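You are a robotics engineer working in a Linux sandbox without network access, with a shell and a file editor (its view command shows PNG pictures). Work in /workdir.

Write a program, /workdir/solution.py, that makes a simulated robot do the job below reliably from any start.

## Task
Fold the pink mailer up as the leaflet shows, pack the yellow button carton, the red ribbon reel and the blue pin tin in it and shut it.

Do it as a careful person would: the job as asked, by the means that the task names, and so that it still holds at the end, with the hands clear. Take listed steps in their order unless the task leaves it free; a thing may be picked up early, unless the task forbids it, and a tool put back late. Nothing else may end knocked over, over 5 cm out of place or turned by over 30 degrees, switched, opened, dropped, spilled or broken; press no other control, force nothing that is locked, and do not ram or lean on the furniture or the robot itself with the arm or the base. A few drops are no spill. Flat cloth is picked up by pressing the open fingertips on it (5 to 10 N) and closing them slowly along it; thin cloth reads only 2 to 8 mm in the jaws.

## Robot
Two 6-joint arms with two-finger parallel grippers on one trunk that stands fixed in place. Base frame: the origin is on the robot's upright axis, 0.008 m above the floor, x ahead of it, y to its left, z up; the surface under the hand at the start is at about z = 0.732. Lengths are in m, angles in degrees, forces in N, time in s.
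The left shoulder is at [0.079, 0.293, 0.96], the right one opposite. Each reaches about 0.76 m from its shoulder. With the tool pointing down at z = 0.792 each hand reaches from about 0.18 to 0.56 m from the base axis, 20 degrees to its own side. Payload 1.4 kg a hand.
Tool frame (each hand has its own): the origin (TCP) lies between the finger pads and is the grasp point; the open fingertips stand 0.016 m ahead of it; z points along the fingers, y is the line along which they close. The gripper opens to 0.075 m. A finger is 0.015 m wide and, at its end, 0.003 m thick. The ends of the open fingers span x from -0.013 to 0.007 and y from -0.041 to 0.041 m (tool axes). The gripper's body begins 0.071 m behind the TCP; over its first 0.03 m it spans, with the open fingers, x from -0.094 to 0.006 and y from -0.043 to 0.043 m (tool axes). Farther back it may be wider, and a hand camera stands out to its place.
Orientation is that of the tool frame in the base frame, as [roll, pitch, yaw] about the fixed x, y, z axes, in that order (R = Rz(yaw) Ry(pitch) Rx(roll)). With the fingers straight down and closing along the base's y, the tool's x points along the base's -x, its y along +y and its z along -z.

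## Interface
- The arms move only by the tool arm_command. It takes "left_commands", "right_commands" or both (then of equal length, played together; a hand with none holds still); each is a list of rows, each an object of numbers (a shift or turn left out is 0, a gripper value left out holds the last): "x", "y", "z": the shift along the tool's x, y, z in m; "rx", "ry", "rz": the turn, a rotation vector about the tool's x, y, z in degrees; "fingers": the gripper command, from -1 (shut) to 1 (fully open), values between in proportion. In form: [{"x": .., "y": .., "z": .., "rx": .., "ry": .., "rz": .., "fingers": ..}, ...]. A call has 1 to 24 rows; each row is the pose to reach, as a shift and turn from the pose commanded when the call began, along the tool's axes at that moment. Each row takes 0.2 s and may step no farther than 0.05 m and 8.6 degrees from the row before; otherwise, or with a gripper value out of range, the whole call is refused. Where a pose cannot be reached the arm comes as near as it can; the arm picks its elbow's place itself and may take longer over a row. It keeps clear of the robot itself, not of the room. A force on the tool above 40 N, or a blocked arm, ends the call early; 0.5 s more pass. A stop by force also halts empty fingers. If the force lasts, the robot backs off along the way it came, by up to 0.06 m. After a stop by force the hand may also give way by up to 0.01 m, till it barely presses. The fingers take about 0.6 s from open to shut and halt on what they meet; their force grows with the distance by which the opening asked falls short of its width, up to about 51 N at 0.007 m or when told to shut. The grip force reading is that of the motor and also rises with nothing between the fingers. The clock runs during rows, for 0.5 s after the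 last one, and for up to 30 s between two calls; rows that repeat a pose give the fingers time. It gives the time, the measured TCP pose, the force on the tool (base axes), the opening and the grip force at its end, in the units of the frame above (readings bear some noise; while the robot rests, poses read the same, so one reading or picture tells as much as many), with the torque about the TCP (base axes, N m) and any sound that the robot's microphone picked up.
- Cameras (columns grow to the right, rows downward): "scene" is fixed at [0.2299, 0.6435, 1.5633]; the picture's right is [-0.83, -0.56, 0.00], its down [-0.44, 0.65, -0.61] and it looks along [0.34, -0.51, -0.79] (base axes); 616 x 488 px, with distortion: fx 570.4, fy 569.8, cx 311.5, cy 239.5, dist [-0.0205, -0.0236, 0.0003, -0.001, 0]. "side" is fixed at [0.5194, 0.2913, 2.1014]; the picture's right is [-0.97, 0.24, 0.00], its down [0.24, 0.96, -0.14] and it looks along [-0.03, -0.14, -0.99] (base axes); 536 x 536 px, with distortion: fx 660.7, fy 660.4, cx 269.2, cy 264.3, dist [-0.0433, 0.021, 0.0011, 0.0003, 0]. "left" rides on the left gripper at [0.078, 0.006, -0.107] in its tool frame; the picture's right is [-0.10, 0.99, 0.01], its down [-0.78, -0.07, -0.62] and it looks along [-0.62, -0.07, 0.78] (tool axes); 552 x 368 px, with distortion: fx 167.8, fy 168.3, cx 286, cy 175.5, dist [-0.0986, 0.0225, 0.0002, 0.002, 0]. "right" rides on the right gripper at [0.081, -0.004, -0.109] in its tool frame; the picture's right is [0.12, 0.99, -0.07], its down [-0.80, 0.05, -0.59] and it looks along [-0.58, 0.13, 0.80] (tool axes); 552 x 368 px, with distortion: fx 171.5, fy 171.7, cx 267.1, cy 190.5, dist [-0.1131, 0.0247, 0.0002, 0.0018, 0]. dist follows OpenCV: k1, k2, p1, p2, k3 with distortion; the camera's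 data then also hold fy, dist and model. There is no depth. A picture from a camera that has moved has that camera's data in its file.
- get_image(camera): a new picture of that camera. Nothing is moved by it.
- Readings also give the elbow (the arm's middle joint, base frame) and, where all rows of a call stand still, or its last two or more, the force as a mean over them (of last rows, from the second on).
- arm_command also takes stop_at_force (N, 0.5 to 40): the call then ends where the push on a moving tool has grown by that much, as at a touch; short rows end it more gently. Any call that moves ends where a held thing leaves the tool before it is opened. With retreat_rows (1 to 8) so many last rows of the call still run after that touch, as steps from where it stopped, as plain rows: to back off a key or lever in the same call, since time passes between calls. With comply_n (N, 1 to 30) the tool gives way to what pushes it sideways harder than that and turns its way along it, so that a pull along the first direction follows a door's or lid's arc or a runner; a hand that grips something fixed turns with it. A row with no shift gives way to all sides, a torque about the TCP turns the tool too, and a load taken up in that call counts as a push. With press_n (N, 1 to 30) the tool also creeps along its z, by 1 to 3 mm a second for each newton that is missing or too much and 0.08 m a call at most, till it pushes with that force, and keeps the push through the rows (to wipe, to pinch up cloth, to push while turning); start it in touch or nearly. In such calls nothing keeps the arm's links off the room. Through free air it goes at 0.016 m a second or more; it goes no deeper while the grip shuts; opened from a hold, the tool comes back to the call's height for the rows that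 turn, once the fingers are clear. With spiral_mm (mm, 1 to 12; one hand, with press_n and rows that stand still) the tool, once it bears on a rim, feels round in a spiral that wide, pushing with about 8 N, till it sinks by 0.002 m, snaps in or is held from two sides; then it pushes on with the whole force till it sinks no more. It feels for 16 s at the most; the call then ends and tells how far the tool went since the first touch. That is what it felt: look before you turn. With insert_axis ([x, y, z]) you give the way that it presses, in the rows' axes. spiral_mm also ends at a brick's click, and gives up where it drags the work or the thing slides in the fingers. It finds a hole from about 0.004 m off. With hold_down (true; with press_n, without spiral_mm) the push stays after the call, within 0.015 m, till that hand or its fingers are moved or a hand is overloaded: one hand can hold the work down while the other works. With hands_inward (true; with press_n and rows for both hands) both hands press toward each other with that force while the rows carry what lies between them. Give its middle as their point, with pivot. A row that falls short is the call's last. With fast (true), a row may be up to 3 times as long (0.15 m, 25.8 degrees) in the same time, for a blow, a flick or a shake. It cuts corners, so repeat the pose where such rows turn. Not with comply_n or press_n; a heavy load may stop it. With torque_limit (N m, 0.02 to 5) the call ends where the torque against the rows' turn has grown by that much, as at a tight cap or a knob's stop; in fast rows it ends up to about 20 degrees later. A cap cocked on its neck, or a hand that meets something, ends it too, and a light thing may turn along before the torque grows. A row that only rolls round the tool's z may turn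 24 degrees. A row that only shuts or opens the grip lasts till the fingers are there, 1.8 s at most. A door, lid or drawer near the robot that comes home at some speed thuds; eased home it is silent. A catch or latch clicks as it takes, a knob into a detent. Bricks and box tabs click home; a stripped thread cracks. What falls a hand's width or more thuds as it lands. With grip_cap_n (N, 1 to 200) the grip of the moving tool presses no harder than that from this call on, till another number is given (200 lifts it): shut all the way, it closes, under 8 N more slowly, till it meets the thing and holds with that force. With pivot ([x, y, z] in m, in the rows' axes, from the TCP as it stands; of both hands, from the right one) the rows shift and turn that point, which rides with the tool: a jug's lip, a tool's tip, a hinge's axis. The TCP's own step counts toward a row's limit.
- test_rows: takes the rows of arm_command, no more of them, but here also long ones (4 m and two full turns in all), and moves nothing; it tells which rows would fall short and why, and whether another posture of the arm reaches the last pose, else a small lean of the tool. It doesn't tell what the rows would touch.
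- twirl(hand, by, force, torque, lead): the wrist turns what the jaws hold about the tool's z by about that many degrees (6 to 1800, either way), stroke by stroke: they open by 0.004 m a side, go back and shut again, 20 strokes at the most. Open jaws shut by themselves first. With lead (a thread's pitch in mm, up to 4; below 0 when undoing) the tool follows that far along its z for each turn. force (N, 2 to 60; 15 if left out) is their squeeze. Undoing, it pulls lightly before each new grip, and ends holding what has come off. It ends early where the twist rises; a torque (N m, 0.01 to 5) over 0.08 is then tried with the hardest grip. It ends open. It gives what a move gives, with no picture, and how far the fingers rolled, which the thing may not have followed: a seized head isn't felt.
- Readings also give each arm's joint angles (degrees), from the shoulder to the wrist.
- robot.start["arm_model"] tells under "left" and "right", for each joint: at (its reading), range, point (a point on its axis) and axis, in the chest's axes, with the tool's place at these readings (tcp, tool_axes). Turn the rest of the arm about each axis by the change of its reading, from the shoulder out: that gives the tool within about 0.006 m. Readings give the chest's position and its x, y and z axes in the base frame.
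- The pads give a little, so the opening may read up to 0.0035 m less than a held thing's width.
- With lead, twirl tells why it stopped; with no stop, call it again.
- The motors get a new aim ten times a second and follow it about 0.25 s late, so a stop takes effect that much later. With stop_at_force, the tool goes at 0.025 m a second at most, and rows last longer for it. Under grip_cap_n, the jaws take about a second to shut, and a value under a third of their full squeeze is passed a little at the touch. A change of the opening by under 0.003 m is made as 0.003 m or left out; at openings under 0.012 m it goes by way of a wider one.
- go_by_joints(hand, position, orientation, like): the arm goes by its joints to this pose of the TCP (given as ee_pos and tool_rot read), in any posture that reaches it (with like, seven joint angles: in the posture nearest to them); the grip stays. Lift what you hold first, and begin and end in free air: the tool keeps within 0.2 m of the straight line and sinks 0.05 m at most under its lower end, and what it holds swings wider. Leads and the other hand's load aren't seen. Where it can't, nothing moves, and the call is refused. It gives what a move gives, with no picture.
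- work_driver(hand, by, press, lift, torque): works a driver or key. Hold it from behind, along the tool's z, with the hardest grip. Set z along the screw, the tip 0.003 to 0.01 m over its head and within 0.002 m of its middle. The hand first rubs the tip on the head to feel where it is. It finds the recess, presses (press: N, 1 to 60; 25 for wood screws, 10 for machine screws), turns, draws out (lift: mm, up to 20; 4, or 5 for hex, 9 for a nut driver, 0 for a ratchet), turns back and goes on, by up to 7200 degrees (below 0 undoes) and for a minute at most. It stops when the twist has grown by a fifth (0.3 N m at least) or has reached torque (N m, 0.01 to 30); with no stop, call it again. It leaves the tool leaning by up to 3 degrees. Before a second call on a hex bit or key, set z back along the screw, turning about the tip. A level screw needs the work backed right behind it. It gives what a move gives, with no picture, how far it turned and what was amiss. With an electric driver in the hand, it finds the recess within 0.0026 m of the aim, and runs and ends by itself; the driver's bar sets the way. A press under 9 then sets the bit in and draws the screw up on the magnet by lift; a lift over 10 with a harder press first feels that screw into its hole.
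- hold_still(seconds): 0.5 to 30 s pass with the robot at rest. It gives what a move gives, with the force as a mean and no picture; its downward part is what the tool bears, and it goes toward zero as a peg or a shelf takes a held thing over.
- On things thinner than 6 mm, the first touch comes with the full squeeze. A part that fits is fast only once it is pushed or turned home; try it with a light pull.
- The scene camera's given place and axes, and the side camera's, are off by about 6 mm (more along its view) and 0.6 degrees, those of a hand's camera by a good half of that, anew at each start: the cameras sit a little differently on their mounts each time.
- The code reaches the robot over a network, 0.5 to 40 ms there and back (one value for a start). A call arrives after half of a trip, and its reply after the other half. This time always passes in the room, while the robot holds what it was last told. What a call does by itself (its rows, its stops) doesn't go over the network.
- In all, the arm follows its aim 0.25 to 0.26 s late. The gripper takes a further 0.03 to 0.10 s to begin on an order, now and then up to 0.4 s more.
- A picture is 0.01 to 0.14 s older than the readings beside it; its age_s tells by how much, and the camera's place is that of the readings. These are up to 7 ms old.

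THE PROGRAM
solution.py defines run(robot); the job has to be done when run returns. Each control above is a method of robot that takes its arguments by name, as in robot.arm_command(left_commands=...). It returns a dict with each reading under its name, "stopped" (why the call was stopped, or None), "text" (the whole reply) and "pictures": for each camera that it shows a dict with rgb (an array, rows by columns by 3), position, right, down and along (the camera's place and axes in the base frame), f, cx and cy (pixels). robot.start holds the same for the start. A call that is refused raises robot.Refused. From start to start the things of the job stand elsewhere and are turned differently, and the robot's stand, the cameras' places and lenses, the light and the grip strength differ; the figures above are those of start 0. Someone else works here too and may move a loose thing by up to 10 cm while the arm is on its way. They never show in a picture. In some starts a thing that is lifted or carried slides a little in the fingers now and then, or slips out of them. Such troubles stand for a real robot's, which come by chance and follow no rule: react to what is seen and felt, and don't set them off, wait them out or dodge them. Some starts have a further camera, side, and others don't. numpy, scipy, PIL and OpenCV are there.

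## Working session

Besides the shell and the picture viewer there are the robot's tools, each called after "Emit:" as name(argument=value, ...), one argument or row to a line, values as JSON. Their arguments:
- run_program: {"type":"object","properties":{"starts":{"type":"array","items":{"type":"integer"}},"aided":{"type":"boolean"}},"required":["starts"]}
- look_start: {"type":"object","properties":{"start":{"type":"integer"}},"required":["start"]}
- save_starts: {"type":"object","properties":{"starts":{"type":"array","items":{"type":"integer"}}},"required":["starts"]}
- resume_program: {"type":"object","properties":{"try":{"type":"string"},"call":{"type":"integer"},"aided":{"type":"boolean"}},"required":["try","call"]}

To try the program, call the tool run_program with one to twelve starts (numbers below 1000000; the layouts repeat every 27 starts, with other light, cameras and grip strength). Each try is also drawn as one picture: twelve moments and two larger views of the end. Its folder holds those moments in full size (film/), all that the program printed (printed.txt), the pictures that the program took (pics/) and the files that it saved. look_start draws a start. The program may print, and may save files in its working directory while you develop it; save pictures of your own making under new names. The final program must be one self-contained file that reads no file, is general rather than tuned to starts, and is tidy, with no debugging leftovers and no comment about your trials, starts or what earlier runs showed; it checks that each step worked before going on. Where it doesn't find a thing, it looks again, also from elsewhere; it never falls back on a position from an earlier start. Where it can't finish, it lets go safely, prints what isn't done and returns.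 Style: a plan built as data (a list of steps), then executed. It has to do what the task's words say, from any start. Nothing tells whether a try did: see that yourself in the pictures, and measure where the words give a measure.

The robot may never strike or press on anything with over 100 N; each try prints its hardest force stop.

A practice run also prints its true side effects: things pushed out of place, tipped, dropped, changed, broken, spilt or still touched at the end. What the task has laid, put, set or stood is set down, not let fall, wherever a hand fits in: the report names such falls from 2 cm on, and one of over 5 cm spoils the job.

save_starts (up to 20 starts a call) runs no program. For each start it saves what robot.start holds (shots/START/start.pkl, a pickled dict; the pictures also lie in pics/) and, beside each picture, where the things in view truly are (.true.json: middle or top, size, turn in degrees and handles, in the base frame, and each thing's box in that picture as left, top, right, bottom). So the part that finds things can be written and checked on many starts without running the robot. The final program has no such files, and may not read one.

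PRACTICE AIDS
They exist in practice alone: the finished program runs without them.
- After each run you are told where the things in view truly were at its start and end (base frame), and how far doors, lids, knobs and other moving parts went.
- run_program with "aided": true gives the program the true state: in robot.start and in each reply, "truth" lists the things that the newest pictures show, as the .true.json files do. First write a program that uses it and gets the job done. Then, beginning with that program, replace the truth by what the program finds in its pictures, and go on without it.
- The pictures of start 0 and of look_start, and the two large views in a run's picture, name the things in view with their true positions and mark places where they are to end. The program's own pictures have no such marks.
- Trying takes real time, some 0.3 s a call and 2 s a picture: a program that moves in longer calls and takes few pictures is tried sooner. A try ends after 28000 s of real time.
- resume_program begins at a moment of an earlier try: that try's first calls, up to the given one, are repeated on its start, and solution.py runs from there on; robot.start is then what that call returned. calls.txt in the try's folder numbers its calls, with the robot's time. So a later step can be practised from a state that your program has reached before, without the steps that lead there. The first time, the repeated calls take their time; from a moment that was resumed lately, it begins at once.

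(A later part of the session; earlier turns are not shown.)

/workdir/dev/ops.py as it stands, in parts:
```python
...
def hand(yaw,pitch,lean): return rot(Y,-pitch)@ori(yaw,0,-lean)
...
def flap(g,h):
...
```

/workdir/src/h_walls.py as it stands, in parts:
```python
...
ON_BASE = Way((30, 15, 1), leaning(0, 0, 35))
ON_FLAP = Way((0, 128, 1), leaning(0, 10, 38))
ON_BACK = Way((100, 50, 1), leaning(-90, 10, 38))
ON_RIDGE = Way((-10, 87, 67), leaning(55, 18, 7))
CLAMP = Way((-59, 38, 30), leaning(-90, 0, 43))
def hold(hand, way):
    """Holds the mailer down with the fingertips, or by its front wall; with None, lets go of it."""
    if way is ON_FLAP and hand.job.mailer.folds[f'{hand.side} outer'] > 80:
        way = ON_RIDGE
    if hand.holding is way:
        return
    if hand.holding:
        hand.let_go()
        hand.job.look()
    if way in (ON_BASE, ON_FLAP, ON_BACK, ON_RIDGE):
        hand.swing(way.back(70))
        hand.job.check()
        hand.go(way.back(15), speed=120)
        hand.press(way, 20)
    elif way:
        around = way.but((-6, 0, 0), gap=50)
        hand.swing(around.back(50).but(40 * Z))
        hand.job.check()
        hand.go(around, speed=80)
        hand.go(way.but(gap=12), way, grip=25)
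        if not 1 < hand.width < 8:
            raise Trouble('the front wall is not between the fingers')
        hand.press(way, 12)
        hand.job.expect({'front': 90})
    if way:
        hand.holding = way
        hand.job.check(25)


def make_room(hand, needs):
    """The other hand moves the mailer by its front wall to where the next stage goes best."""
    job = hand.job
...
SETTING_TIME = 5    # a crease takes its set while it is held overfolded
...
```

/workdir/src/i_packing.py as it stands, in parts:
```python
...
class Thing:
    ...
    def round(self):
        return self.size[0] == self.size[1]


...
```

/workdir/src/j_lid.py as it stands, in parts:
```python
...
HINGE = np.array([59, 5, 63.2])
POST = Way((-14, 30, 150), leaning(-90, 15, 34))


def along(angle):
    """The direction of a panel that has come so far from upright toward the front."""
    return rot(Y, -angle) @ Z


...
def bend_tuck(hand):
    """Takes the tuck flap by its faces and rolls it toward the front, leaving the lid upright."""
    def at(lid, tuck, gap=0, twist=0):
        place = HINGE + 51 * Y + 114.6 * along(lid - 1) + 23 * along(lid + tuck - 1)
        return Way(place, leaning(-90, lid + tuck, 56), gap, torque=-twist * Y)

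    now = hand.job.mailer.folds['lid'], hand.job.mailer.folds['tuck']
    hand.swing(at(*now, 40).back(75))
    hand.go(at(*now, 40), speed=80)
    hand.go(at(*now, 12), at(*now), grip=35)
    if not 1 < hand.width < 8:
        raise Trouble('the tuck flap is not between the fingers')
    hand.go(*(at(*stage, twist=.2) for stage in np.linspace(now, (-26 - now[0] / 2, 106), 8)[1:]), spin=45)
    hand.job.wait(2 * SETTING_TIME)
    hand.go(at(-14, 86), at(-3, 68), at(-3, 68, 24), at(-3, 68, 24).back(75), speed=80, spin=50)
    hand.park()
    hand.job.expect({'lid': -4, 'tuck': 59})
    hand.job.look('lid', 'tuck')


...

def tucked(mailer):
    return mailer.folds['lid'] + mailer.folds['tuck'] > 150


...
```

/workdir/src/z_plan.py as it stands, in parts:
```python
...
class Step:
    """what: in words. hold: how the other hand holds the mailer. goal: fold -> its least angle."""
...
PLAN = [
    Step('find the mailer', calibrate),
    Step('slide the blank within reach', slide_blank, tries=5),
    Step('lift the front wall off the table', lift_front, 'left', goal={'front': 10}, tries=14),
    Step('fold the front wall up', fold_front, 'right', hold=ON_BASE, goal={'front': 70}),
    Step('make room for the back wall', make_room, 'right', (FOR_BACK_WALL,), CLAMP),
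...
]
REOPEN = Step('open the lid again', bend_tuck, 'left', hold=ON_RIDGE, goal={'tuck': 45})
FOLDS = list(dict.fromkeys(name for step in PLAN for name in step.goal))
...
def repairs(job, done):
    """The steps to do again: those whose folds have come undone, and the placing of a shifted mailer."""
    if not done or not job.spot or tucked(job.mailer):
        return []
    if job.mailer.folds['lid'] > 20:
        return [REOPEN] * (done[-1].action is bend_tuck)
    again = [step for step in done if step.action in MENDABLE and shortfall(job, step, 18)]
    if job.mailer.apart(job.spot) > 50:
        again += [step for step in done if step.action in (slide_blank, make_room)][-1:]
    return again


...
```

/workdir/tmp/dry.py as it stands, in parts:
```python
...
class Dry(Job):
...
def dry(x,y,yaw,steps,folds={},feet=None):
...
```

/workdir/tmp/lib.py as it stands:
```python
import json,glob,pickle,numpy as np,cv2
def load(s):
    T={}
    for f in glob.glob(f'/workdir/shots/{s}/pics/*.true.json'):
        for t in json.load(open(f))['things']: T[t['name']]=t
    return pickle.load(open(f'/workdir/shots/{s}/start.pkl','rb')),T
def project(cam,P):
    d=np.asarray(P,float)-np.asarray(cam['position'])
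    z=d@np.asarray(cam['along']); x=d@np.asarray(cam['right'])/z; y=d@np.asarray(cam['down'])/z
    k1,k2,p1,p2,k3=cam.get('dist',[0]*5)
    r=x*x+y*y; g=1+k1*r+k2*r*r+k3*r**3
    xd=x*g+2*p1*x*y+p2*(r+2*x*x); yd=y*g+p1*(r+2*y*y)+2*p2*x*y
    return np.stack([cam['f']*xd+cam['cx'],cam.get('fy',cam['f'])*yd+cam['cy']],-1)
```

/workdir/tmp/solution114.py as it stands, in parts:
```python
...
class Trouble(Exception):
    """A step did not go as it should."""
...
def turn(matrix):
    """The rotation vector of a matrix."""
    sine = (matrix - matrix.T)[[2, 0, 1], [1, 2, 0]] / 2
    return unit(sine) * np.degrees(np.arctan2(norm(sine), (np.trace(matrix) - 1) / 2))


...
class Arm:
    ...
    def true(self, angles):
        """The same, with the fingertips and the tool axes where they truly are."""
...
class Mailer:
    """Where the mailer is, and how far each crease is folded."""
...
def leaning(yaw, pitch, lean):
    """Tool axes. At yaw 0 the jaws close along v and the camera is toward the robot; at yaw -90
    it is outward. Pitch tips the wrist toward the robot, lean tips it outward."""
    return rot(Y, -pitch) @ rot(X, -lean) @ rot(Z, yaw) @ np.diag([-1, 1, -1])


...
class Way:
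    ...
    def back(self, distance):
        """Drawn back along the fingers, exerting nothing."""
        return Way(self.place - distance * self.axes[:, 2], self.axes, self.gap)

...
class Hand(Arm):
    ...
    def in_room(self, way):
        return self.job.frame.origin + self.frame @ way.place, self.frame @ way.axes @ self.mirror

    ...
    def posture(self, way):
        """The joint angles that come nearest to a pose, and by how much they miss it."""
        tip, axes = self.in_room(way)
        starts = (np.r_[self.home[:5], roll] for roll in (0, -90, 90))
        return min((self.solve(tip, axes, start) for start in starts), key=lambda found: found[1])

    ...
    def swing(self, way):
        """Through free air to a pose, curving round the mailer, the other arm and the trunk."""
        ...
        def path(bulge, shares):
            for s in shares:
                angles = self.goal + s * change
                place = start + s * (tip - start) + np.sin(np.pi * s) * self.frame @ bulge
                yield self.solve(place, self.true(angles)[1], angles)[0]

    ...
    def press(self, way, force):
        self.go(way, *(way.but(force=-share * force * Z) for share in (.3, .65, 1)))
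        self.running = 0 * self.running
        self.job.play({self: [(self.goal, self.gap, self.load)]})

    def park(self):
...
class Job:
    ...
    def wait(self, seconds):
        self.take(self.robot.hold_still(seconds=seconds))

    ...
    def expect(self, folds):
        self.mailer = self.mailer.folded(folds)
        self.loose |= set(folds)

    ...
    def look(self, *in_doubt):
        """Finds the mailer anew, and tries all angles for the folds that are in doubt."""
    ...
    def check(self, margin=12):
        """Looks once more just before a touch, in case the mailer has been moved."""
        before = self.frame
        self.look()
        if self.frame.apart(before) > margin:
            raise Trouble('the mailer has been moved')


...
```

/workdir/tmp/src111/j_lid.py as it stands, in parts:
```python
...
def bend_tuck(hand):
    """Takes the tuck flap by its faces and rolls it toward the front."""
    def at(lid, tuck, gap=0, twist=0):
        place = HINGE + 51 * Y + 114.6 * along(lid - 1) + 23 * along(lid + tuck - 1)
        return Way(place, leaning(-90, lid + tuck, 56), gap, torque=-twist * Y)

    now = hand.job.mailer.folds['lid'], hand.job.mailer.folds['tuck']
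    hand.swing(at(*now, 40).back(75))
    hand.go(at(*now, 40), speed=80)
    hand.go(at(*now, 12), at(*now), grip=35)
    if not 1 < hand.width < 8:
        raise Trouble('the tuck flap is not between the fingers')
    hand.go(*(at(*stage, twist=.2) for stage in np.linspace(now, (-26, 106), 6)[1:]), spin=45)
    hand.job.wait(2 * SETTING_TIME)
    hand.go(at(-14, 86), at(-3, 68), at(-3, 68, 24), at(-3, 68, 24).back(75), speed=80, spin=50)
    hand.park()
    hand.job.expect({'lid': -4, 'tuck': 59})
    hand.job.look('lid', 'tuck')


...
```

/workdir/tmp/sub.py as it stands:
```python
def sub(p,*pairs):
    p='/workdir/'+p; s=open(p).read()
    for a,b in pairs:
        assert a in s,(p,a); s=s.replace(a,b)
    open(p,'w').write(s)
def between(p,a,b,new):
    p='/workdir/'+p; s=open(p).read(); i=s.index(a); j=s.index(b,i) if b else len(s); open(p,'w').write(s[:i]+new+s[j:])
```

Emit:
resume_program(
  try="114_start37",
  call=1023,
  aided=true,
)

```text
start 37: the program ran to its end; ended at 1026 s after 375 calls; force stops 0; side effects: none; picture: runs/115_start37/film.png
truly, at the start (base frame, m): pink mailer middle [0.402, 0.138, 0.749], turned -104.0 degrees; yellow button carton middle [0.51, -0.096, 0.764], turned 128.0 degrees; pink mailer inside top [0.406, 0.137, 0.75], turned -104.0 degrees; red ribbon reel middle [0.338, -0.173, 0.764], turned 88.0 degrees; blue pin tin middle [0.409, -0.143, 0.764], turned 123.0 degrees; pink mailer front wall middle [0.314, 0.16, 0.749], turned to 0.0 degrees (shut 90.0, open 0.0); pink mailer right front ear middle [0.288, 0.047, 0.749], turned to -0.0 degrees (shut 90.0, open 0.0); pink mailer right outer wall middle [0.372, 0.017, 0.749], turned to -0.0 degrees (shut 90.0, open 0.0); pink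 mailer right wall top middle [0.364, -0.017, 0.749], turned to 0.0 degrees (shut 90.0, open 0.0); pink mailer left front ear middle [0.343, 0.272, 0.749], turned to -0.0 degrees (shut 90.0, open 0.0); pink mailer right inner wall middle [0.355, -0.05, 0.749], turned to 0.0 degrees (shut 90.0, open 0.0); pink mailer back wall middle [0.49, 0.116, 0.749], turned to -0.0 degrees (shut 90.0, open 0.0); pink mailer left outer wall middle [0.432, 0.259, 0.749], turned to -0.0 degrees (shut 90.0, open 0.0); pink mailer right back ear middle [0.461, 0.004, 0.749], turned to 0.0 degrees (shut 90.0, open 0.0); pink mailer left wall top middle [0.441, 0.293, 0.749], turned to 0.0 degrees (shut 90.0, open 0.0); pink mailer left back ear middle [0.517, 0.229, 0.749], turned to 0.0 degrees (shut 90.0, open 0.0)
truly, at the end (base frame, m): pink mailer middle [0.404, 0.115, 0.749], turned -88.0 degrees; yellow button carton middle [0.413, 0.06, 0.758], turned -1.0 degrees; red ribbon reel middle [0.422, 0.161, 0.758], turned 50.0 degrees; blue pin tin middle [0.386, 0.121, 0.758], turned 89.0 degrees; pink mailer right lid wing middle [0.404, 0.032, 0.826], turned to 88.5 degrees (shut 90.0, open 0.0); pink mailer right wall top middle [0.407, 0.025, 0.811], turned to 93.0 degrees (shut 90.0, open 0.0); pink mailer left lid wing middle [0.398, 0.196, 0.826], turned to 90.7 degrees (shut 90.0, open 0.0); pink mailer left wall top middle [0.401, 0.205, 0.811], turned to 92.7 degrees (shut 90.0, open 0.0); pink mailer right outer wall middle [0.407, 0.021, 0.78], turned to 89.6 degrees (shut 90.0, open 0.0); pink mailer left outer wall middle [0.401, 0.208, 0.78], turned to 89.6 degrees (shut 90.0, open 0.0); notions board middle [0.421, -0.147, 0.752], turned -62.0 degrees; pink mailer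 right inner wall middle [0.407, 0.028, 0.78], turned to 86.4 degrees (shut 90.0, open 0.0); pink mailer left inner wall middle [0.401, 0.201, 0.78], turned to 86.7 degrees (shut 90.0, open 0.0); pink mailer lid middle [0.415, 0.115, 0.844], turned to 54.4 degrees (shut 90.0, open 0.0); pink mailer tuck flap middle [0.341, 0.113, 0.871], turned to 47.6 degrees (shut 90.0, open 0.0); pink mailer front wall middle [0.345, 0.113, 0.78], turned to 90.6 degrees (shut 90.0, open 0.0)
truly, parts that move: pink mailer front wall turns from 90 (shut) to 0 (open) degrees: 0 at the start, 0 to 138.5 on the way, 90.6 at the end; pink mailer right front ear turns from 90 (shut) to 0 (open) degrees: -0 at the start, -7.6 to 147 on the way, 89.5 at the end; pink mailer right outer wall turns from 90 (shut) to 0 (open) degrees: -0 at the start, -0.3 to 90.5 on the way, 89.6 at the end; pink mailer right wall top turns from 90 (shut) to 0 (open) degrees: 0 at the start, 0 to 98.3 on the way, 93 at the end; pink mailer left front ear turns from 90 (shut) to 0 (open) degrees: -0 at the start, -7.6 to 150.2 on the way, 89.5 at the end; pink mailer right inner wall turns from 90 (shut) to 0 (open) degrees: 0 at the start, 0 to 106 on the way, 86.4 at the end; pink mailer back wall turns from 90 (shut) to 0 (open) degrees: -0 at the start, -0 to 147.2 on the way, 90.8 at the end; pink mailer left outer wall turns from 90 (shut) to 0 (open) degrees: -0 at the start, -0 to 90.5 on the way, 89.6 at the end
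shut the lid: the lid gapes
open the lid again: left hand would fall short: row 11, 12, 13 (row 11: joint 3 at its end (1 is at the shoulder); short by 0.007 m and 98.0 degrees; no clear posture reaches the last pose from here; it does with the tool turned by [1.0, 0.0, -15.0] degrees about the base axes)
open the lid again: left hand would fall short: row 11, 12, 13 (row 11: joint 3 at its end (1 is at the shoulder); short by 0.008 m and 94.0 degrees; no clear posture reaches the last pose from here; it does with the tool turned by [1.0, 0.0, -15.0] degrees about the base axes)
open the lid again: left hand would fall short: row 11, 12, 13 (row 11: joint 3 at its end (1 is at the shoulder); short by 0.008 m and 94.0 degrees; no clear posture reaches the last pose from here; it does with the tool turned by [1.0, 0.0, -15.0] degrees about the base axes)
open the lid again: left hand would fall short: row 11, 12, 13 (row 11: joint 3 at its end (1 is at the shoulder); short by 0.008 m and 94.0 degrees; no clear posture reaches the last pose from here; it does with the tool turned by [1.0, 0.0, -15.0] degrees about the base axes)
```

```bash
cd /workdir && cut -c1-200 runs/115_start37/log.txt | head -22; grep -n "hold\|bend_tuck" runs/115_start37/moves.txt | tail -22 | cut -c1-120; cat tmp/dry.py | head -50; cat src/b_arm.py | head -40
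```

```text
#1015 768s resumed 22 762.9 0.0,0.0,0.0,0.0,0.0,0.0
#1019 768s [22] pack right ok 382,104,3
#1023 768s [23] pack right ok 381,104,3
#1041 789s   look q0.87 0.4,2.5,0.2
#1086 816s   look q0.87 1.0,2.6,0.2
#1086 816s [24] fold_wing right ok 381,105,3 Rwing=88
#1096 822s   look q0.89 2.1,1.8,0.4
#1157 858s [25] fold_wing left ok 381,101,3 Lwing=91
#1174 885s [26] bend_tuck left ok 383,101,2 tuck=59
#1184 892s   look q0.84 2.1,2.6,0.5
#1254 952s   look q0.86 -1.0,1.6,0.1 Rwing 95/88
#1254 952s [27] shut_lid right FAIL the lid gapes 398,102,2 lid=54 tuck=48
#1258 952s   look q0.87 -0.7,1.7,0.1 Lwing 102/91 Rwing 102/88
#1264 958s   look q0.87 0.1,2.1,0.6 Lwing 102/91 Rwing 102/88
#1274 962s   look q0.85 -2.6,2.3,0.0 Lwing 102/91 Rwing 102/89
#1275 962s SHORT left hand would fall short: row 11, 12, 13 (row 11: joint 3 at its end (1 is at the shoulder); short by 0.007 m and 98.0 degrees; 
#1275 962s [] bend_tuck left FAIL OutOfReach('left hand would fall short: row 11, 12, 13 (row 11: joint 3 at its end (1 is at the shoulder); short by 0.007 m and 98.0 degrees; no clear['bend_tuck:44',
#1291 971s   look q0.88 -1.2,1.8,0.0 Lwing 104/91 Rwing 101/88
#1297 976s   look q0.89 -0.1,2.3,0.4 Lwing 104/91 Rwing 101/88
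#1307 980s   look q0.87 -1.8,2.3,-0.0 Lwing 104/91 Rwing 101/89
#1308 980s SHORT left hand would fall short: row 11, 12, 13 (row 11: joint 3 at its end (1 is at the shoulder); short by 0.008 m and 94.0 degrees; 
#1308 980s [] bend_tuck left FAIL OutOfReach('left hand would fall short: row 11, 12, 13 (row 11: joint 3 at its end (1 is at the shoulder); short by 0.008 m and 94.0 degrees; no clear['bend_tuck:44',
60:#1178 hold:20 r -56,69,118 e4,-3,3 f-0,0,-0 g33 c5,1,0,-0 
61:#1180 hold:20 r 0,191,129 e0,1,-1 f0,1,0 g0 c5,1,0,-0 
92:#1260 hold:23 r -31,95,134 e0,-0,1 f-0,-0,-0 g0 c1,-2,0,-0 
93:#1266 hold:25 r -17,93,79 e-2,4,-2 f-1,-1,0 g0 c-0,-2,0,-1 
94:#1268 hold:26 r -19,94,56 e-9,7,-11 f-1,0,-17 g0 c1,-2,0,-1 
95:#1270 hold:26 r -18,92,57 e-8,5,-10 f-1,0,-17 g0 c1,-2,0,-1 
96:#1275 bend_tuck:44 l -11,191,129 e-0,1,-1 f0,-1,1 g0 c2,-2,0,-0 
103:#1293 hold:23 r -31,96,133 e0,0,0 f-0,-0,-0 g0 c1,-2,0,-0 
104:#1299 hold:25 r -19,93,75 e-4,5,-6 f-0,-0,1 g0 c0,-2,0,-0 
105:#1301 hold:26 r -19,94,56 e-9,7,-11 f-1,-0,-18 g0 c0,-2,0,-0 
106:#1303 hold:26 r -20,93,56 e-10,6,-11 f-1,-0,-18 g0 c0,-2,0,-0 
107:#1308 bend_tuck:44 l -2,191,128 e-1,0,-2 f0,-1,1 g0 c2,-2,0,0 
114:#1326 hold:23 r -31,95,133 e1,-0,0 f-0,-0,0 g0 c1,-2,0,-0 
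115:#1332 hold:25 r -18,92,78 e-4,3,-3 f0,-0,0 g0 c0,-2,0,-0 
116:#1334 hold:26 r -18,93,57 e-8,6,-10 f-1,0,-18 g0 c0,-1,0,-0 
117:#1336 hold:26 r -18,93,57 e-8,6,-10 f-1,0,-18 g0 c0,-1,0,-0 
118:#1341 bend_tuck:44 l -1,190,127 e-2,-0,-3 f-0,0,1 g0 c2,-1,0,-0 
125:#1359 hold:23 r -31,96,134 e0,0,1 f-0,-0,-0 g0 c1,-1,0,-0 
126:#1365 hold:25 r -18,92,79 e-3,3,-3 f0,-0,0 g0 c0,-2,0,-1 
127:#1367 hold:26 r -19,93,57 e-9,6,-10 f-1,0,-18 g0 c0,-2,0,-1 
128:#1369 hold:26 r -19,93,57 e-9,6,-10 f-1,0,-18 g0 c0,-2,0,-1 
129:#1374 bend_tuck:44 l -2,190,127 e-2,0,-3 f0,0,1 g0 c2,-2,0,-0 
import sys,time,pickle,traceback; sys.path[:0]=['/workdir/src','/workdir/tmp']
from lib import load
from z_plan import *
st,T=load(7)
W={}; FOOT=[]
def note(k,v,lim):
    if v<lim:
        fr=[f for f in traceback.extract_stack() if '/src/' in f.filename and f.filename.split('/')[-1][0] in 'ghij']; k+=f'@{fr[-1].lineno}' if fr else ''
        W[k]=min(W.get(k,999),round(v))
def balls(r): return np.vstack([np.c_[r[:,:3]*s+r[:,3:6]*(1-s),r[:,6]] for s in np.linspace(0,1,6)])
def reach(s,tip,axes,q):
    q,m=s.solve(tip,axes,q); p,R,_,_=s.true(q); lim=''.join(str(j+1) for j in range(6) if abs(q[j]-s.limits[:,j]).min()<6.1)
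    note(f'{s.side[0]}J{lim}',-norm(turn(R@axes.T)),-8); note('MISS',-m,-7); return q
Hand.reach=reach
class Dry(Job):
    def play(s,tracks,grip=None):
        for h,tr in tracks.items():
            B=balls(h.other.rods(h.other.goal,h.other.gap)); L=s.mailer.balls(); L=L[L[:,2]>815]
            for k,(q,g,l) in list(enumerate(tr))[::-2]:
                r=h.rods(q,g); rc=h.rods(q+l,g); note(h.side[0]+'T',clearance(rc,TRUNK),15); note('arms',clearance(r,B),8); note('armsC',clearance(rc,B),8); len(L) and [note(h.side[0]+'Lid'+n,clearance(x,L),10) for n,x in (('Cam',r[:2]),('Body',r[2:7]),('Arm',r[-4:]))]; note(h.side[0]+'Z',(np.minimum(r[:6,2],r[:6,5])-r[:6,6]).min()-740,5)
                b=balls(r); b[:,:3]=(b[:,:3]-s.frame.origin)@rot(Z,s.frame.yaw); FOOT.append(b)
            h.rows(tr); h.readings=h.goal; h.width=max(h.gap,2.4)
    def look(s,*a,**k): s.frame=s.mailer; return []
    def wait(s,t): pass
class R: start=st
def dry(x,y,yaw,steps,folds={},feet=None):
    j=Dry(R); j.mailer=j.frame=Mailer(np.array([x,y,740.]),yaw).folded(folds); out=[]
    for h in j.hands.values(): h.errors['tilt']*=0; h.park()
    for i in steps:
        W.clear(); FOOT.clear(); s=PLAN[i]
        if s.action in (make_room,pack): continue
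        try: attempt(j,s)
        except Trouble as e: W[str(e)]=0
        if s.action is lift_front: j.expect({'front':17})
        if s.action is fold_ear: j.expect({s.details[0]:71})
        if W: out.append(f'{i}:'+','.join(f'{k}{v:+}' for k,v in W.items()))
        if feet is not None: feet[i]=np.vstack(FOOT)
    return ' '.join(out)
if __name__=='__main__':
    from multiprocessing import Pool
    a,b=map(int,sys.argv[1:3]); P=list(eval(sys.argv[3])); F={} if a<12 else {k:90 for k in BLANK.names[1:] if k not in('lid','tuck','left wing','right wing')}
    print({i:PLAN[i].action.__name__ for i in range(a,b)})
    def f(p): return dry(*p,range(a,b),F)
    if len(sys.argv)>4:
        feet={}; dry(*P[0],range(a,b),F,feet); ims=[]
        for i,B in feet.items():
            im=np.zeros((220,260,3),np.uint8); px=lambda u,v:(int(130-v/3),int(125-u/3))
            for top,c in((130,(90,60,0)),(82,(0,140,255)),(30,(0,0,255))):
                for u,v,w,r in B[B[:,2]-B[:,3]<top]: cv2.circle(im,px(u,v),int(r/3+.5),c,-1)
            for p in BLANK.point[BLANK.cut]: cv2.circle(im,px(*p[:2]),0,(255,255,255))
from a_geometry import *


# ---------------------------------------------------------------- one arm

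JOINTS = [0, 1, 3, 4, 5, 6]                            # the readings of the six joints that move
TIP = 16                                               # from the TCP to the fingertips
STIFFNESS = np.radians([80, 80, 80, 10, 10, 10])       # N m for each degree that a joint lags
FRICTION = np.array([.48, .48, .5, 1.05, 1.05, .78])   # lag of a joint that bears nothing
BINDING = np.array([0, .135, .13, .22, .1, 0])         # more lag, for each N m that it bears
DROOP = np.array([0, .033, .027, .06, .2, 0])          # sag, for each N m that it bears
MASSES = np.array([1.3, .9, .46, .36, .6])
MIDDLE = np.array([380, 100, 820])

# How an arm differs from its readings: name -> (the likeliest values, their spread).
ERRORS = {
    'zeros': ([0] * 6, [1, 1, 1, 3, 3, 3]),
    'play': ([-.2, -.06, -.05, -.08, -.16, -.05], [.05] * 6),
    'shift': ([0] * 3, [20] * 3),
    'tilt': ([0, -.7, 0], [.5, .5, 1.5]),
    'links': ([0] * 7, [6, 2, 2, 2, 2, 2, 2]),
    'warp': ([0] * 9, [.01] * 9),
    'camera turn': ([0] * 3, [.4] * 3),
    'camera shift': ([0] * 3, [3, 3, 4])}


def tool_pose(reply, side):
    roll, pitch, yaw = reply[f'{side}_tool_rot']
    return 1000 * np.array(reply[f'{side}_ee_pos']), rot(Z, yaw) @ rot(Y, pitch) @ rot(X, roll)


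class Arm:
    """Where the fingertips and the hand's camera are for given joint angles, and the reverse."""

    def __init__(self, start, side):
        model = {key: np.array(value) for key, value in start['arm_model'][side].items()}
        chest, centre = np.array(start['chest axes']), np.array(start['chest position'])
        self.home, self.limits = model['at'][JOINTS], model['range'][JOINTS].T
        self.pivots = 1000 * (model['point'][JOINTS] @ chest + centre)
        self.spindles = unit(model['axis'][JOINTS] @ chest)
```

```bash
cd /workdir && python3 - <<'E'
import sys; sys.path[:0]=['tmp']
from sub import *
sub('src/j_lid.py',("Way(place, leaning(-90, lid + tuck, 56), gap, torque=-twist * Y)","Way(place, leaning(-90, lid + tuck, interp(lid, (5, 55), (56, 95))), gap, torque=-twist * Y)"))
E
cat > tmp/ro.py <<'E'
import sys; sys.path[:0]=['/workdir/tmp']
from dry import *
F={k:90 for k in BLANK.names[1:]}
PLAN.append(REOPEN)
for p in (398,102,2),(385,100,3),(400,5,-5),(360,95,4),(420,60,0),(370,0,0):
  for lid,tuck in (57,50),:
    print(p,dry(*p,[28],dict(F,lid=lid,tuck=tuck)))
E
OMP_NUM_THREADS=1 python3 tmp/ro.py; grep -h "bend_tuck left ok" runs/11[14]*/log.txt | cut -d' ' -f7 | tr '\n' ' '
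```

```text
(398, 102, 2) 28:lJ456@49-76,MISS@49-27,lJ45@49-11,lJ56@49-14,lJ456@51-56,MISS@51-20
(385, 100, 3) 28:lJ45@49-12,lJ456@49-74,MISS@49-26,lJ56@49-15,lJ456@51-55,MISS@51-19
(400, 5, -5) 28:lJ456@49-91,lJ56@49-13,MISS@49-32,lJ456@51-69,MISS@51-24
(360, 95, 4) 28:lJ45@49-10,lJ456@49-71,MISS@49-25,lJ56@49-19,lJ456@51-54,MISS@51-19
(420, 60, 0) 28:lJ56@49-13,lJ456@49-86,MISS@49-30,lJ456@51-65,MISS@51-23
(370, 0, 0) 28:lJ56@45-14,lJ56@46-14,lJ56@49-24,MISS@49-30,lJ456@49-86,lJ456@51-69,MISS@51-24
391,122,9 386,155,8 393,99,5 445,69,0 383,22,1 387,104,3 389,103,1 379,61,3 392,100,3 385,66,2 393,12,-3 397,15,-3 384,101,2 390,7,-3 386,55,2 394,27,1 388,65,1 386,14,-8 417,150,5 400,55,1 
```

```bash
cd /workdir && cat > tmp/ro2.py <<'E'
import sys; sys.path[:0]=['/workdir/tmp']
from dry import *
j=Dry(R); j.mailer=j.frame=Mailer(np.array([395,80,745.]),1)
print(j.hands['left'].limits.round())
for side in HANDS:
  h=j.hands[side]
  for lid,tuck,leans in (57,50,(56,65,75,85,95)),(30,50,(56,70)),(0,50,(56,)),(-26,106,(56,)),(-50,106,(56,)):
    for lean in leans:
        w=Way(HINGE + 51 * Y + 114.6 * along(lid - 1) + 23 * along(lid + tuck - 1), leaning(-90,lid+tuck,lean))
        o=[]
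        for ww in w,w.back(75):
            q,m=h.posture(ww); o+=[q.round().astype(int).tolist(),round(m),round(norm(turn(h.true(q)[1]@h.in_room(ww)[1].T)))]
        print(side[0],lid,tuck,lean,*o)
E
OMP_NUM_THREADS=1 python3 tmp/ro2.py
```

```text
[[-148.  -88.    2.  -88.    2. -118.]
 [ 173.  118.  175.   88.  178.  118.]]
l 57 50 56 [0, 32, 169, -82, 16, -112] 12 33 [-23, 64, 135, 82, 8, 63] 7 20
l 57 50 65 [0, 32, 169, -82, 16, -112] 10 28 [-23, 62, 134, 82, 8, 67] 4 11
l 57 50 75 [-5, 44, 128, 60, 8, 112] 7 19 [-23, 59, 132, 82, 8, 71] 1 4
l 57 50 85 [-5, 54, 120, 82, 8, 87] 3 10 [-23, 54, 126, 82, 16, 81] 1 4
l 57 50 95 [-5, 54, 120, 82, 8, 88] 0 1 [-21, 50, 119, 82, 22, 91] 2 7
l 30 50 56 [8, 6, 169, -66, 37, -95] 3 9 [-11, -22, 169, -15, 23, -112] 5 14
l 30 50 70 [3, 20, 166, -82, 23, -93] 1 2 [-17, 4, 169, -46, 8, -112] 2 5
l 0 50 56 [8, -1, 143, -18, 41, -81] 0 0 [-5, -13, 142, 6, 31, -96] 0 0
l -26 106 56 [8, 28, 149, -79, 43, -88] 0 0 [-5, 20, 160, -78, 30, -92] 0 0
l -50 106 56 [6, 24, 131, -34, 40, -84] 0 0 [-4, 12, 136, -21, 31, -94] 0 0
r 57 50 56 [53, 31, 158, -82, 84, -103] 9 26 [66, 27, 169, -82, 113, -92] 12 35
r 57 50 65 [42, 33, 158, -82, 61, -112] 8 23 [27, 29, 169, -82, 41, -112] 10 29
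r 57 50 75 [36, 35, 155, -82, 46, -112] 7 19 [23, 31, 166, -82, 34, -112] 8 23
r 57 50 85 [31, 39, 151, -82, 32, -112] 5 15 [16, 37, 158, -82, 18, -112] 7 19
r 57 50 95 [27, 44, 145, -82, 20, -112] 4 11 [11, 51, 109, 72, 8, 112] 4 12
r 30 50 56 [47, 26, 154, -82, 79, -82] 1 2 [42, 5, 169, -71, 74, -84] 2 7
r 30 50 70 [37, 27, 152, -82, 55, -84] 1 3 [26, 18, 165, -82, 44, -87] 1 4
r 0 50 56 [35, 13, 130, -29, 63, -66] 0 0 [28, -4, 140, -21, 57, -69] 0 0
r -26 106 56 [34, 35, 134, -72, 67, -84] 0 0 [28, 26, 150, -80, 61, -84] 0 0
r -50 106 56 [29, 33, 117, -39, 59, -72] 0 0 [23, 20, 131, -38, 53, -75] 0 0
```

```bash
cd /workdir && python3 - <<'E'
import sys; sys.path[:0]=['tmp']
from sub import *
sub('src/j_lid.py',("Way(place, leaning(-90, lid + tuck, interp(lid, (5, 55), (56, 95))), gap, torque=-twist * Y)","Way(place, leaning(-90, lid + tuck, 56), gap, torque=-twist * Y)"),
("np.linspace(now, (-26 - now[0] / 2, 106), 8)[1:]), spin=45)","np.linspace(now, (-26, 106), 6)[1:]), spin=45)"),
("POST = Way((-14, 30, 150), leaning(-90, 15, 34))\n","POST = Way((-14, 30, 150), leaning(-90, 15, 34))\nBESIDE_LID = Way((-25, 87, 67), leaning(10, 22, 24))\n"),
('''def tucked(mailer):''','''def raise_lid(hand):
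    """Lifts a lid whose tuck flap has missed the box, with the fingertips under that flap."""
    def under(angle, push=0):
        inward = along(angle + tuck + 90)
        place = HINGE + 44 * Y + 114.6 * along(angle - 3) + 30 * along(angle + tuck)
        return Way(place + interp(angle, (-45, 55), (0, 26)) * inward, leaning(-90, 20, 58), 0, -push * inward)

    lid, tuck = hand.job.mailer.folds['lid'], hand.job.mailer.folds['tuck']
    hand.swing(under(lid).but((-5, 70, -4)))
    hand.go(under(lid).but((-5, 0, -4)))
    hand.go(*(under(angle, 2) for angle in np.linspace(lid, -50, 9)), speed=70)
    hand.job.wait(2 * SETTING_TIME)
    hand.go(under(-20), under(0), under(22), under(22).but(80 * Y), speed=80)
    hand.park()
    hand.job.expect({'lid': 4, 'tuck': 45})
    hand.job.look('lid', 'tuck')
    return 'the lid has not come up' if hand.job.mailer.folds['lid'] > 20 else None


def tucked(mailer):'''))
sub('src/h_walls.py',('''    if way in (ON_BASE, ON_FLAP, ON_BACK, ON_RIDGE):
        hand.swing(way.back(70))
        hand.job.check()
        hand.go(way.back(15), speed=120)
        hand.press(way, 20)
    elif way:
''','''    if way is CLAMP:
'''),('''        hand.job.expect({'front': 90})
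    if way:
''','''        hand.job.expect({'front': 90})
    elif way:
        hand.swing(way.back(70))
        hand.job.check()
        hand.go(way.back(15), speed=120)
        hand.press(way, 20)
    if way:
'''))
sub('src/z_plan.py',("REOPEN = Step('open the lid again', bend_tuck, 'left', hold=ON_RIDGE, goal={'tuck': 45})","REOPEN = Step('open the lid again', raise_lid, 'left', hold=BESIDE_LID)"),
("[REOPEN] * (done[-1].action is bend_tuck)","[REOPEN, done[-1]] if done[-1].action is bend_tuck else []"))
E
OMP_NUM_THREADS=1 python3 tmp/ro.py
```

```text
(398, 102, 2) 
(385, 100, 3) 28:rT@36+11
(400, 5, -5) 28:rT@36+12
(360, 95, 4) 28:rT@36-2
(420, 60, 0) 
(370, 0, 0) 28:rT@36+6
```

```bash
cd /workdir && sed -i 's/BESIDE_LID = Way((-25, 87, 67), leaning(10, 22, 24))/BESIDE_LID = Way((-25, 87, 67), leaning(-15, 14, 24))/' src/j_lid.py; OMP_NUM_THREADS=1 python3 tmp/ro.py
```

```text
(398, 102, 2) 
(385, 100, 3) 
(400, 5, -5) 
(360, 95, 4) 
(420, 60, 0) 
(370, 0, 0) 
```

Emit:
resume_program(
  try="114_start37",
  call=1023,
  aided=true,
)

```text
start 37: the program ran to its end; ended at 1083 s after 327 calls; force stops 0; side effects: notions mailer right dust is still touched; picture: runs/116_start37/film.png
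truly, at the start (base frame, m): pink mailer middle [0.402, 0.138, 0.749], turned -104.0 degrees; yellow button carton middle [0.51, -0.096, 0.764], turned 128.0 degrees; pink mailer inside top [0.406, 0.137, 0.75], turned -104.0 degrees; red ribbon reel middle [0.338, -0.173, 0.764], turned 88.0 degrees; blue pin tin middle [0.409, -0.143, 0.764], turned 123.0 degrees; pink mailer front wall middle [0.314, 0.16, 0.749], turned to 0.0 degrees (shut 90.0, open 0.0); pink mailer right front ear middle [0.288, 0.047, 0.749], turned to -0.0 degrees (shut 90.0, open 0.0); pink mailer right outer wall middle [0.372, 0.017, 0.749], turned to -0.0 degrees (shut 90.0, open 0.0); pink mailer right wall top middle [0.364, -0.017, 0.749], turned to 0.0 degrees (shut 90.0, open 0.0); pink mailer left front ear middle [0.343, 0.272, 0.749], turned to -0.0 degrees (shut 90.0, open 0.0); pink mailer right inner wall middle [0.355, -0.05, 0.749], turned to 0.0 degrees (shut 90.0, open 0.0); pink mailer back wall middle [0.49, 0.116, 0.749], turned to -0.0 degrees (shut 90.0, open 0.0); pink mailer left outer wall middle [0.432, 0.259, 0.749], turned to -0.0 degrees (shut 90.0, open 0.0); pink mailer right back ear middle [0.461, 0.004, 0.749], turned to 0.0 degrees (shut 90.0, open 0.0); pink mailer left wall top middle [0.441, 0.293, 0.749], turned to 0.0 degrees (shut 90.0, open 0.0); pink mailer left back ear middle [0.517, 0.229, 0.749], turned to 0.0 degrees (shut 90.0, open 0.0)
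truly, at the end (base frame, m): pink mailer middle [0.461, 0.051, 0.749], turned -97.0 degrees; yellow button carton middle [0.46, -0.01, 0.758], turned -8.0 degrees; pink mailer inside top [0.465, 0.05, 0.75], turned -97.0 degrees; red ribbon reel middle [0.489, 0.092, 0.758], turned 31.0 degrees; blue pin tin middle [0.435, 0.041, 0.758], turned 81.0 degrees; pink mailer right outer wall middle [0.449, -0.042, 0.78], turned to 89.6 degrees (shut 90.0, open 0.0); pink mailer right inner wall middle [0.45, -0.035, 0.78], turned to 86.4 degrees (shut 90.0, open 0.0); pink mailer right wall top middle [0.45, -0.039, 0.811], turned to 93.0 degrees (shut 90.0, open 0.0); pink mailer front wall middle [0.403, 0.058, 0.78], turned to 90.5 degrees (shut 90.0, open 0.0); notions board middle [0.421, -0.147, 0.752], turned -62.0 degrees; pink mailer right lid wing middle [0.458, -0.029, 0.845], turned to 95.5 degrees (shut 90.0, open 0.0); pink mailer left lid wing middle [0.479, 0.131, 0.845], turned to 89.4 degrees (shut 90.0, open 0.0); pink mailer left wall top middle [0.473, 0.14, 0.811], turned to 92.7 degrees (shut 90.0, open 0.0); pink mailer left outer wall middle [0.473, 0.143, 0.78], turned to 89.6 degrees (shut 90.0, open 0.0); pink mailer left inner wall middle [0.472, 0.136, 0.78], turned to 86.7 degrees (shut 90.0, open 0.0); pink mailer tuck flap middle [0.427, 0.055, 0.908], turned to 48.6 degrees (shut 90.0, open 0.0)
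truly, parts that move: pink mailer front wall turns from 90 (shut) to 0 (open) degrees: 0 at the start, 0 to 91.2 on the way, 90.5 at the end; pink mailer right front ear turns from 90 (shut) to 0 (open) degrees: -0 at the start, -0 to -0 on the way, -0 at the end; pink mailer right outer wall turns from 90 (shut) to 0 (open) degrees: -0 at the start, -0 to 90.4 on the way, 89.6 at the end; pink mailer right wall top turns from 90 (shut) to 0 (open) degrees: 0 at the start, 0 to 93.1 on the way, 93 at the end; pink mailer left front ear turns from 90 (shut) to 0 (open) degrees: -0 at the start, -0 to 89.5 on the way, 89.5 at the end; pink mailer right inner wall turns from 90 (shut) to 0 (open) degrees: 0 at the start, 0 to 86.4 on the way, 86.4 at the end; pink mailer back wall turns from 90 (shut) to 0 (open) degrees: -0 at the start, -0 to 91.2 on the way, 89.5 at the end; pink mailer left outer wall turns from 90 (shut) to 0 (open) degrees: -0 at the start, -0 to 89.6 on the way, 89.6 at the end
shut the lid: the lid gapes
open the lid again: the lid has not come up
open the lid again: the lid has not come up
open the lid again: the lid has not come up
open the lid again: the lid has not come up
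```

```bash
cd /workdir && cut -c1-200 runs/116_start37/log.txt | tail -n +9 | head -22; awk '/hold:3[0-9]/&&n++>5||/raise_lid/{p=1} p' runs/116_start37/moves.txt | tail -70 | sed 's/-0\b/0/g' | cut -c1-110
```

```text
#1166 882s [26] bend_tuck left ok 382,101,2 tuck=59
#1176 888s   look q0.82 2.4,2.3,0.2
#1238 945s   look q0.87 -1.3,1.6,-0.2 Lwing 96/90
#1238 945s [27] shut_lid right FAIL the lid gapes 392,104,3 lid=54 tuck=48
#1242 945s   look q0.87 -1.4,1.5,-0.2 Lwing 102/90 Rwing 103/90
#1248 950s   look q0.88 -1.4,1.4,-0.1 Lwing 102/90 Rwing 103/90
#1258 954s   look q0.89 -2.6,0.7,-0.4 Lwing 102/90 Rwing 101/90
#1275 983s   look q0.87 -1.6,2.0,0.4 Rwing 101/90
#1275 983s [] raise_lid left FAIL the lid has not come up 409,94,-4
#1279 983s   look q0.88 -1.7,2.0,0.3 Rwing 101/90
#1296 1016s [] raise_lid left FAIL the lid has not come up 423,78,-6 Rwing=94 lid=43
#1317 1049s [] raise_lid left FAIL the lid has not come up 444,60,-7
#1321 1049s   look q0.87 -0.2,1.3,-0.4 Lwing 96/90
#1338 1082s   look q0.86 0.1,1.4,-0.5 Lwing 97/89
#1338 1082s [] raise_lid left FAIL the lid has not come up 457,39,-7 lid=35
#1342 1082s   look q0.86 0.1,1.4,-0.5 Lwing 97/89
#1342 1082s GAVE UP
#1342 1082s end real 726 cpu 33
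#1252 hold:36 r -28,91,59 e-3,4,-8 f0,1,-18 g0 c1,-1,0,0 
#1254 hold:36 r -29,93,58 e-4,6,-9 f0,1,-18 g0 c1,-1,0,0 
#1260 raise_lid:91 l -66,119,88 e-3,0,-2 f0,0,1 g0 c3,-1,0,0 
#1262 raise_lid:92 l -65,55,87 e-1,6,-3 f3,-6,-2 g0 c3,-2,13,0 lid=64 tuck=58
#1266 raise_lid:93 l 162,50,166 e9,1,4 f1,-1,1 g0 c19,-13,0,-7 lid=54 Rtop=93 tuck=50
#1269 raise_lid:95 l -12,131,166 e1,2,-1 f0,-1,0 g0 c19,-13,0,-7 
#1271 raise_lid:96 l -2,190,128 e-2,0,-2 f0,-1,1 g0 c19,-13,0,-7 
#1281 raise_lid:91 l -64,119,87 e-3,0,-3 f1,-1,2 g0 c2,-2,0,0 
#1283 raise_lid:92 l -66,54,87 e-5,5,-3 f4,-6,-1 g0 c2,-13,0,5 Rwing=95
#1287 raise_lid:93 l 160,53,164 e10,4,2 f0,-1,1 g0 c18,-16,0,-2 lid=43
#1290 raise_lid:95 l -11,130,165 e1,1,1 f1,-1,0 g0 c18,-16,0,-2 
#1292 raise_lid:96 l -3,190,128 e-3,0,-2 f0,-1,1 g0 c18,-16,0,-2 
#1302 raise_lid:91 l -56,119,112 e-4,0,-3 f0,0,1 g0 c2,-1,0,0 
#1304 raise_lid:92 l -55,51,113 e-3,2,-2 f1,-2,0 g0 c3,-16,0,5 Rwing=122 tuck=53
#1308 raise_lid:93 l 160,52,165 e9,3,3 f0,0,1 g0 c23,-17,0,-1 Rwing=95 tuck=48
#1311 raise_lid:95 l -11,131,167 e1,2,3 f2,-1,-1 g0 c23,-17,0,-1 
#1313 raise_lid:96 l -2,190,129 e-2,0,-1 f0,0,0 g0 c23,-17,0,-1 
#1323 raise_lid:91 l -56,119,116 e-3,0,-2 f1,0,0 g0 c0,-1,0,0 
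#1325 raise_lid:92 l -55,53,115 e-2,4,-2 f2,-3,0 g0 c1,-15,0,3 Rwing=115 tuck=51
#1329 raise_lid:93 l 161,50,167 e9,1,5 f2,0,0 g0 c16,-20,0,-1 lid=35 Rwing=95 tuck=48
#1332 raise_lid:95 l -11,131,166 e1,2,0 f1,-1,0 g0 c16,-20,0,0 
#1334 raise_lid:96 l -2,190,130 e-2,0,0 f1,0,0 g0 c16,-20,0,0 
```

```bash
cd /workdir && python3 - <<'E'
import sys; sys.path[:0]=['tmp']
from sub import *
sub('src/j_lid.py',('''        place = HINGE + 44 * Y + 114.6 * along(angle - 3) + 30 * along(angle + tuck)
        return Way(place + interp(angle, (-45, 55), (0, 26)) * inward, leaning(-90, 20, 58), 0, -push * inward)
''','''        place = HINGE + 56 * Y + 114.6 * along(angle - 3) + 38 * along(angle + tuck)
        return Way(place + interp(angle, (0, 55), (16, 28)) * inward, leaning(0, 5, 74), 0, -push * inward)
'''),
("""    hand.swing(under(lid).but((-5, 70, -4)))
    hand.go(under(lid).but((-5, 0, -4)))
""","""    hand.swing(under(lid + 3).but((-8, 70, 0)))
    hand.go(under(lid + 3).but(-8 * X))
"""),
("""    return 'the lid has not come up' if hand.job.mailer.folds['lid'] > 20 else None
""","""    if hand.job.mailer.folds['lid'] > 20:
        raise Trouble('the lid has not come up')
"""))
sub('src/z_plan.py',("raise_lid, 'left'","raise_lid, 'right'"))
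E
OMP_NUM_THREADS=1 python3 tmp/ro.py; sed -n '/def rods/,/^def /p' src/b_arm.py
```

```text
(398, 102, 2) 
(385, 100, 3) 
(400, 5, -5) 
(360, 95, 4) 
(420, 60, 0) 
(370, 0, 0) 
    def rods(self, angles, gap):
        """The arm's shape, a rod to a row: start, end, radius. The first two are the camera."""
        tip, axes, pivots, spindles = self.true(angles)
        hand = [((0, 0, -138), (85, 0, -138), 6), ((88, 0, -135), (88, 0, -133), 22),
                ((-44, 0, -117), (-44, 0, -200), 31), ((-88, -37, -93), (-88, 37, -93), 6)]
        hand += [((x, -28, -104), (x, 28, -104), 20) for x in (-12, -44, -76)]
        hand += [((0, sign * (gap / 2 + 2), -3), (x, sign * (gap / 2 + y), -87), 3)
                 for sign in (-1, 1) for x, y in ((3, 3), (0, 15), (-20, 12), (-40, 9), (-60, 6))]
        wrist, elbow = pivots[4], pivots[2]
        arm = [(wrist - 40 * spindles[4], wrist + 30 * spindles[4], 35),
               (pivots[3], wrist + 20 * spindles[4], 33), (elbow, pivots[3], 35), (pivots[1], elbow, 48)]
        return np.array([(*tip + axes @ a, *tip + axes @ b, radius) for a, b, radius in hand]
                        + [(*a, *b, radius) for a, b, radius in arm])


def clearance(rods, balls):
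```

Emit:
resume_program(
  try="114_start37",
  call=1023,
  aided=true,
)

```text
start 37: the program ran to its end; ended at 1083 s after 397 calls; force stops 0; side effects: none; picture: runs/117_start37/film.png
truly, at the start (base frame, m): pink mailer middle [0.402, 0.138, 0.749], turned -104.0 degrees; yellow button carton middle [0.51, -0.096, 0.764], turned 128.0 degrees; pink mailer inside top [0.406, 0.137, 0.75], turned -104.0 degrees; red ribbon reel middle [0.338, -0.173, 0.764], turned 88.0 degrees; blue pin tin middle [0.409, -0.143, 0.764], turned 123.0 degrees; pink mailer front wall middle [0.314, 0.16, 0.749], turned to 0.0 degrees (shut 90.0, open 0.0); pink mailer right front ear middle [0.288, 0.047, 0.749], turned to -0.0 degrees (shut 90.0, open 0.0); pink mailer right outer wall middle [0.372, 0.017, 0.749], turned to -0.0 degrees (shut 90.0, open 0.0); pink mailer right wall top middle [0.364, -0.017, 0.749], turned to 0.0 degrees (shut 90.0, open 0.0); pink mailer left front ear middle [0.343, 0.272, 0.749], turned to -0.0 degrees (shut 90.0, open 0.0); pink mailer right inner wall middle [0.355, -0.05, 0.749], turned to 0.0 degrees (shut 90.0, open 0.0); pink mailer back wall middle [0.49, 0.116, 0.749], turned to -0.0 degrees (shut 90.0, open 0.0); pink mailer left outer wall middle [0.432, 0.259, 0.749], turned to -0.0 degrees (shut 90.0, open 0.0); pink mailer right back ear middle [0.461, 0.004, 0.749], turned to 0.0 degrees (shut 90.0, open 0.0); pink mailer left wall top middle [0.441, 0.293, 0.749], turned to 0.0 degrees (shut 90.0, open 0.0); pink mailer left back ear middle [0.517, 0.229, 0.749], turned to 0.0 degrees (shut 90.0, open 0.0)
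truly, at the end (base frame, m): pink mailer middle [0.463, 0.096, 0.749], turned -60.0 degrees; yellow button carton middle [0.467, 0.068, 0.758], turned 24.0 degrees; pink mailer inside top [0.466, 0.098, 0.75], turned -60.0 degrees; red ribbon reel middle [0.452, 0.155, 0.758], turned 81.0 degrees; blue pin tin middle [0.412, 0.12, 0.758], turned 105.0 degrees; pink mailer right lid wing middle [0.506, 0.026, 0.837], turned to 89.4 degrees (shut 90.0, open 0.0); pink mailer left lid wing middle [0.424, 0.168, 0.837], turned to 90.8 degrees (shut 90.0, open 0.0); pink mailer left wall top middle [0.417, 0.174, 0.811], turned to 92.4 degrees (shut 90.0, open 0.0); pink mailer right wall top middle [0.508, 0.018, 0.811], turned to 93.0 degrees (shut 90.0, open 0.0); pink mailer left outer wall middle [0.416, 0.177, 0.78], turned to 89.6 degrees (shut 90.0, open 0.0); pink mailer right outer wall middle [0.51, 0.015, 0.78], turned to 89.6 degrees (shut 90.0, open 0.0); pink mailer left inner wall middle [0.419, 0.171, 0.78], turned to 86.9 degrees (shut 90.0, open 0.0); pink mailer right inner wall middle [0.506, 0.021, 0.78], turned to 86.3 degrees (shut 90.0, open 0.0); pink mailer tuck flap middle [0.421, 0.072, 0.894], turned to 47.2 degrees (shut 90.0, open 0.0); pink mailer lid middle [0.48, 0.106, 0.853], turned to 44.3 degrees (shut 90.0, open 0.0); notions board middle [0.421, -0.147, 0.752], turned -62.0 degrees
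truly, parts that move: pink mailer front wall turns from 90 (shut) to 0 (open) degrees: 0 at the start, 0 to 91.2 on the way, 90.5 at the end; pink mailer right front ear turns from 90 (shut) to 0 (open) degrees: -0 at the start, -0 to -0 on the way, -0 at the end; pink mailer right outer wall turns from 90 (shut) to 0 (open) degrees: -0 at the start, -0 to 89.6 on the way, 89.6 at the end; pink mailer right wall top turns from 90 (shut) to 0 (open) degrees: 0 at the start, 0 to 93.1 on the way, 93 at the end; pink mailer left front ear turns from 90 (shut) to 0 (open) degrees: -0 at the start, -0 to 89.5 on the way, 89.5 at the end; pink mailer right inner wall turns from 90 (shut) to 0 (open) degrees: 0 at the start, 0 to 86.3 on the way, 86.3 at the end; pink mailer back wall turns from 90 (shut) to 0 (open) degrees: -0 at the start, -0 to 91.2 on the way, 89.7 at the end; pink mailer left outer wall turns from 90 (shut) to 0 (open) degrees: -0 at the start, -0 to 90.4 on the way, 89.6 at the end
shut the lid: the lid gapes
open the lid again: the lid has not come up
open the lid again: the lid has not come up
open the lid again: the right hand cannot reach that far
open the lid again: the right hand cannot reach that far
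```

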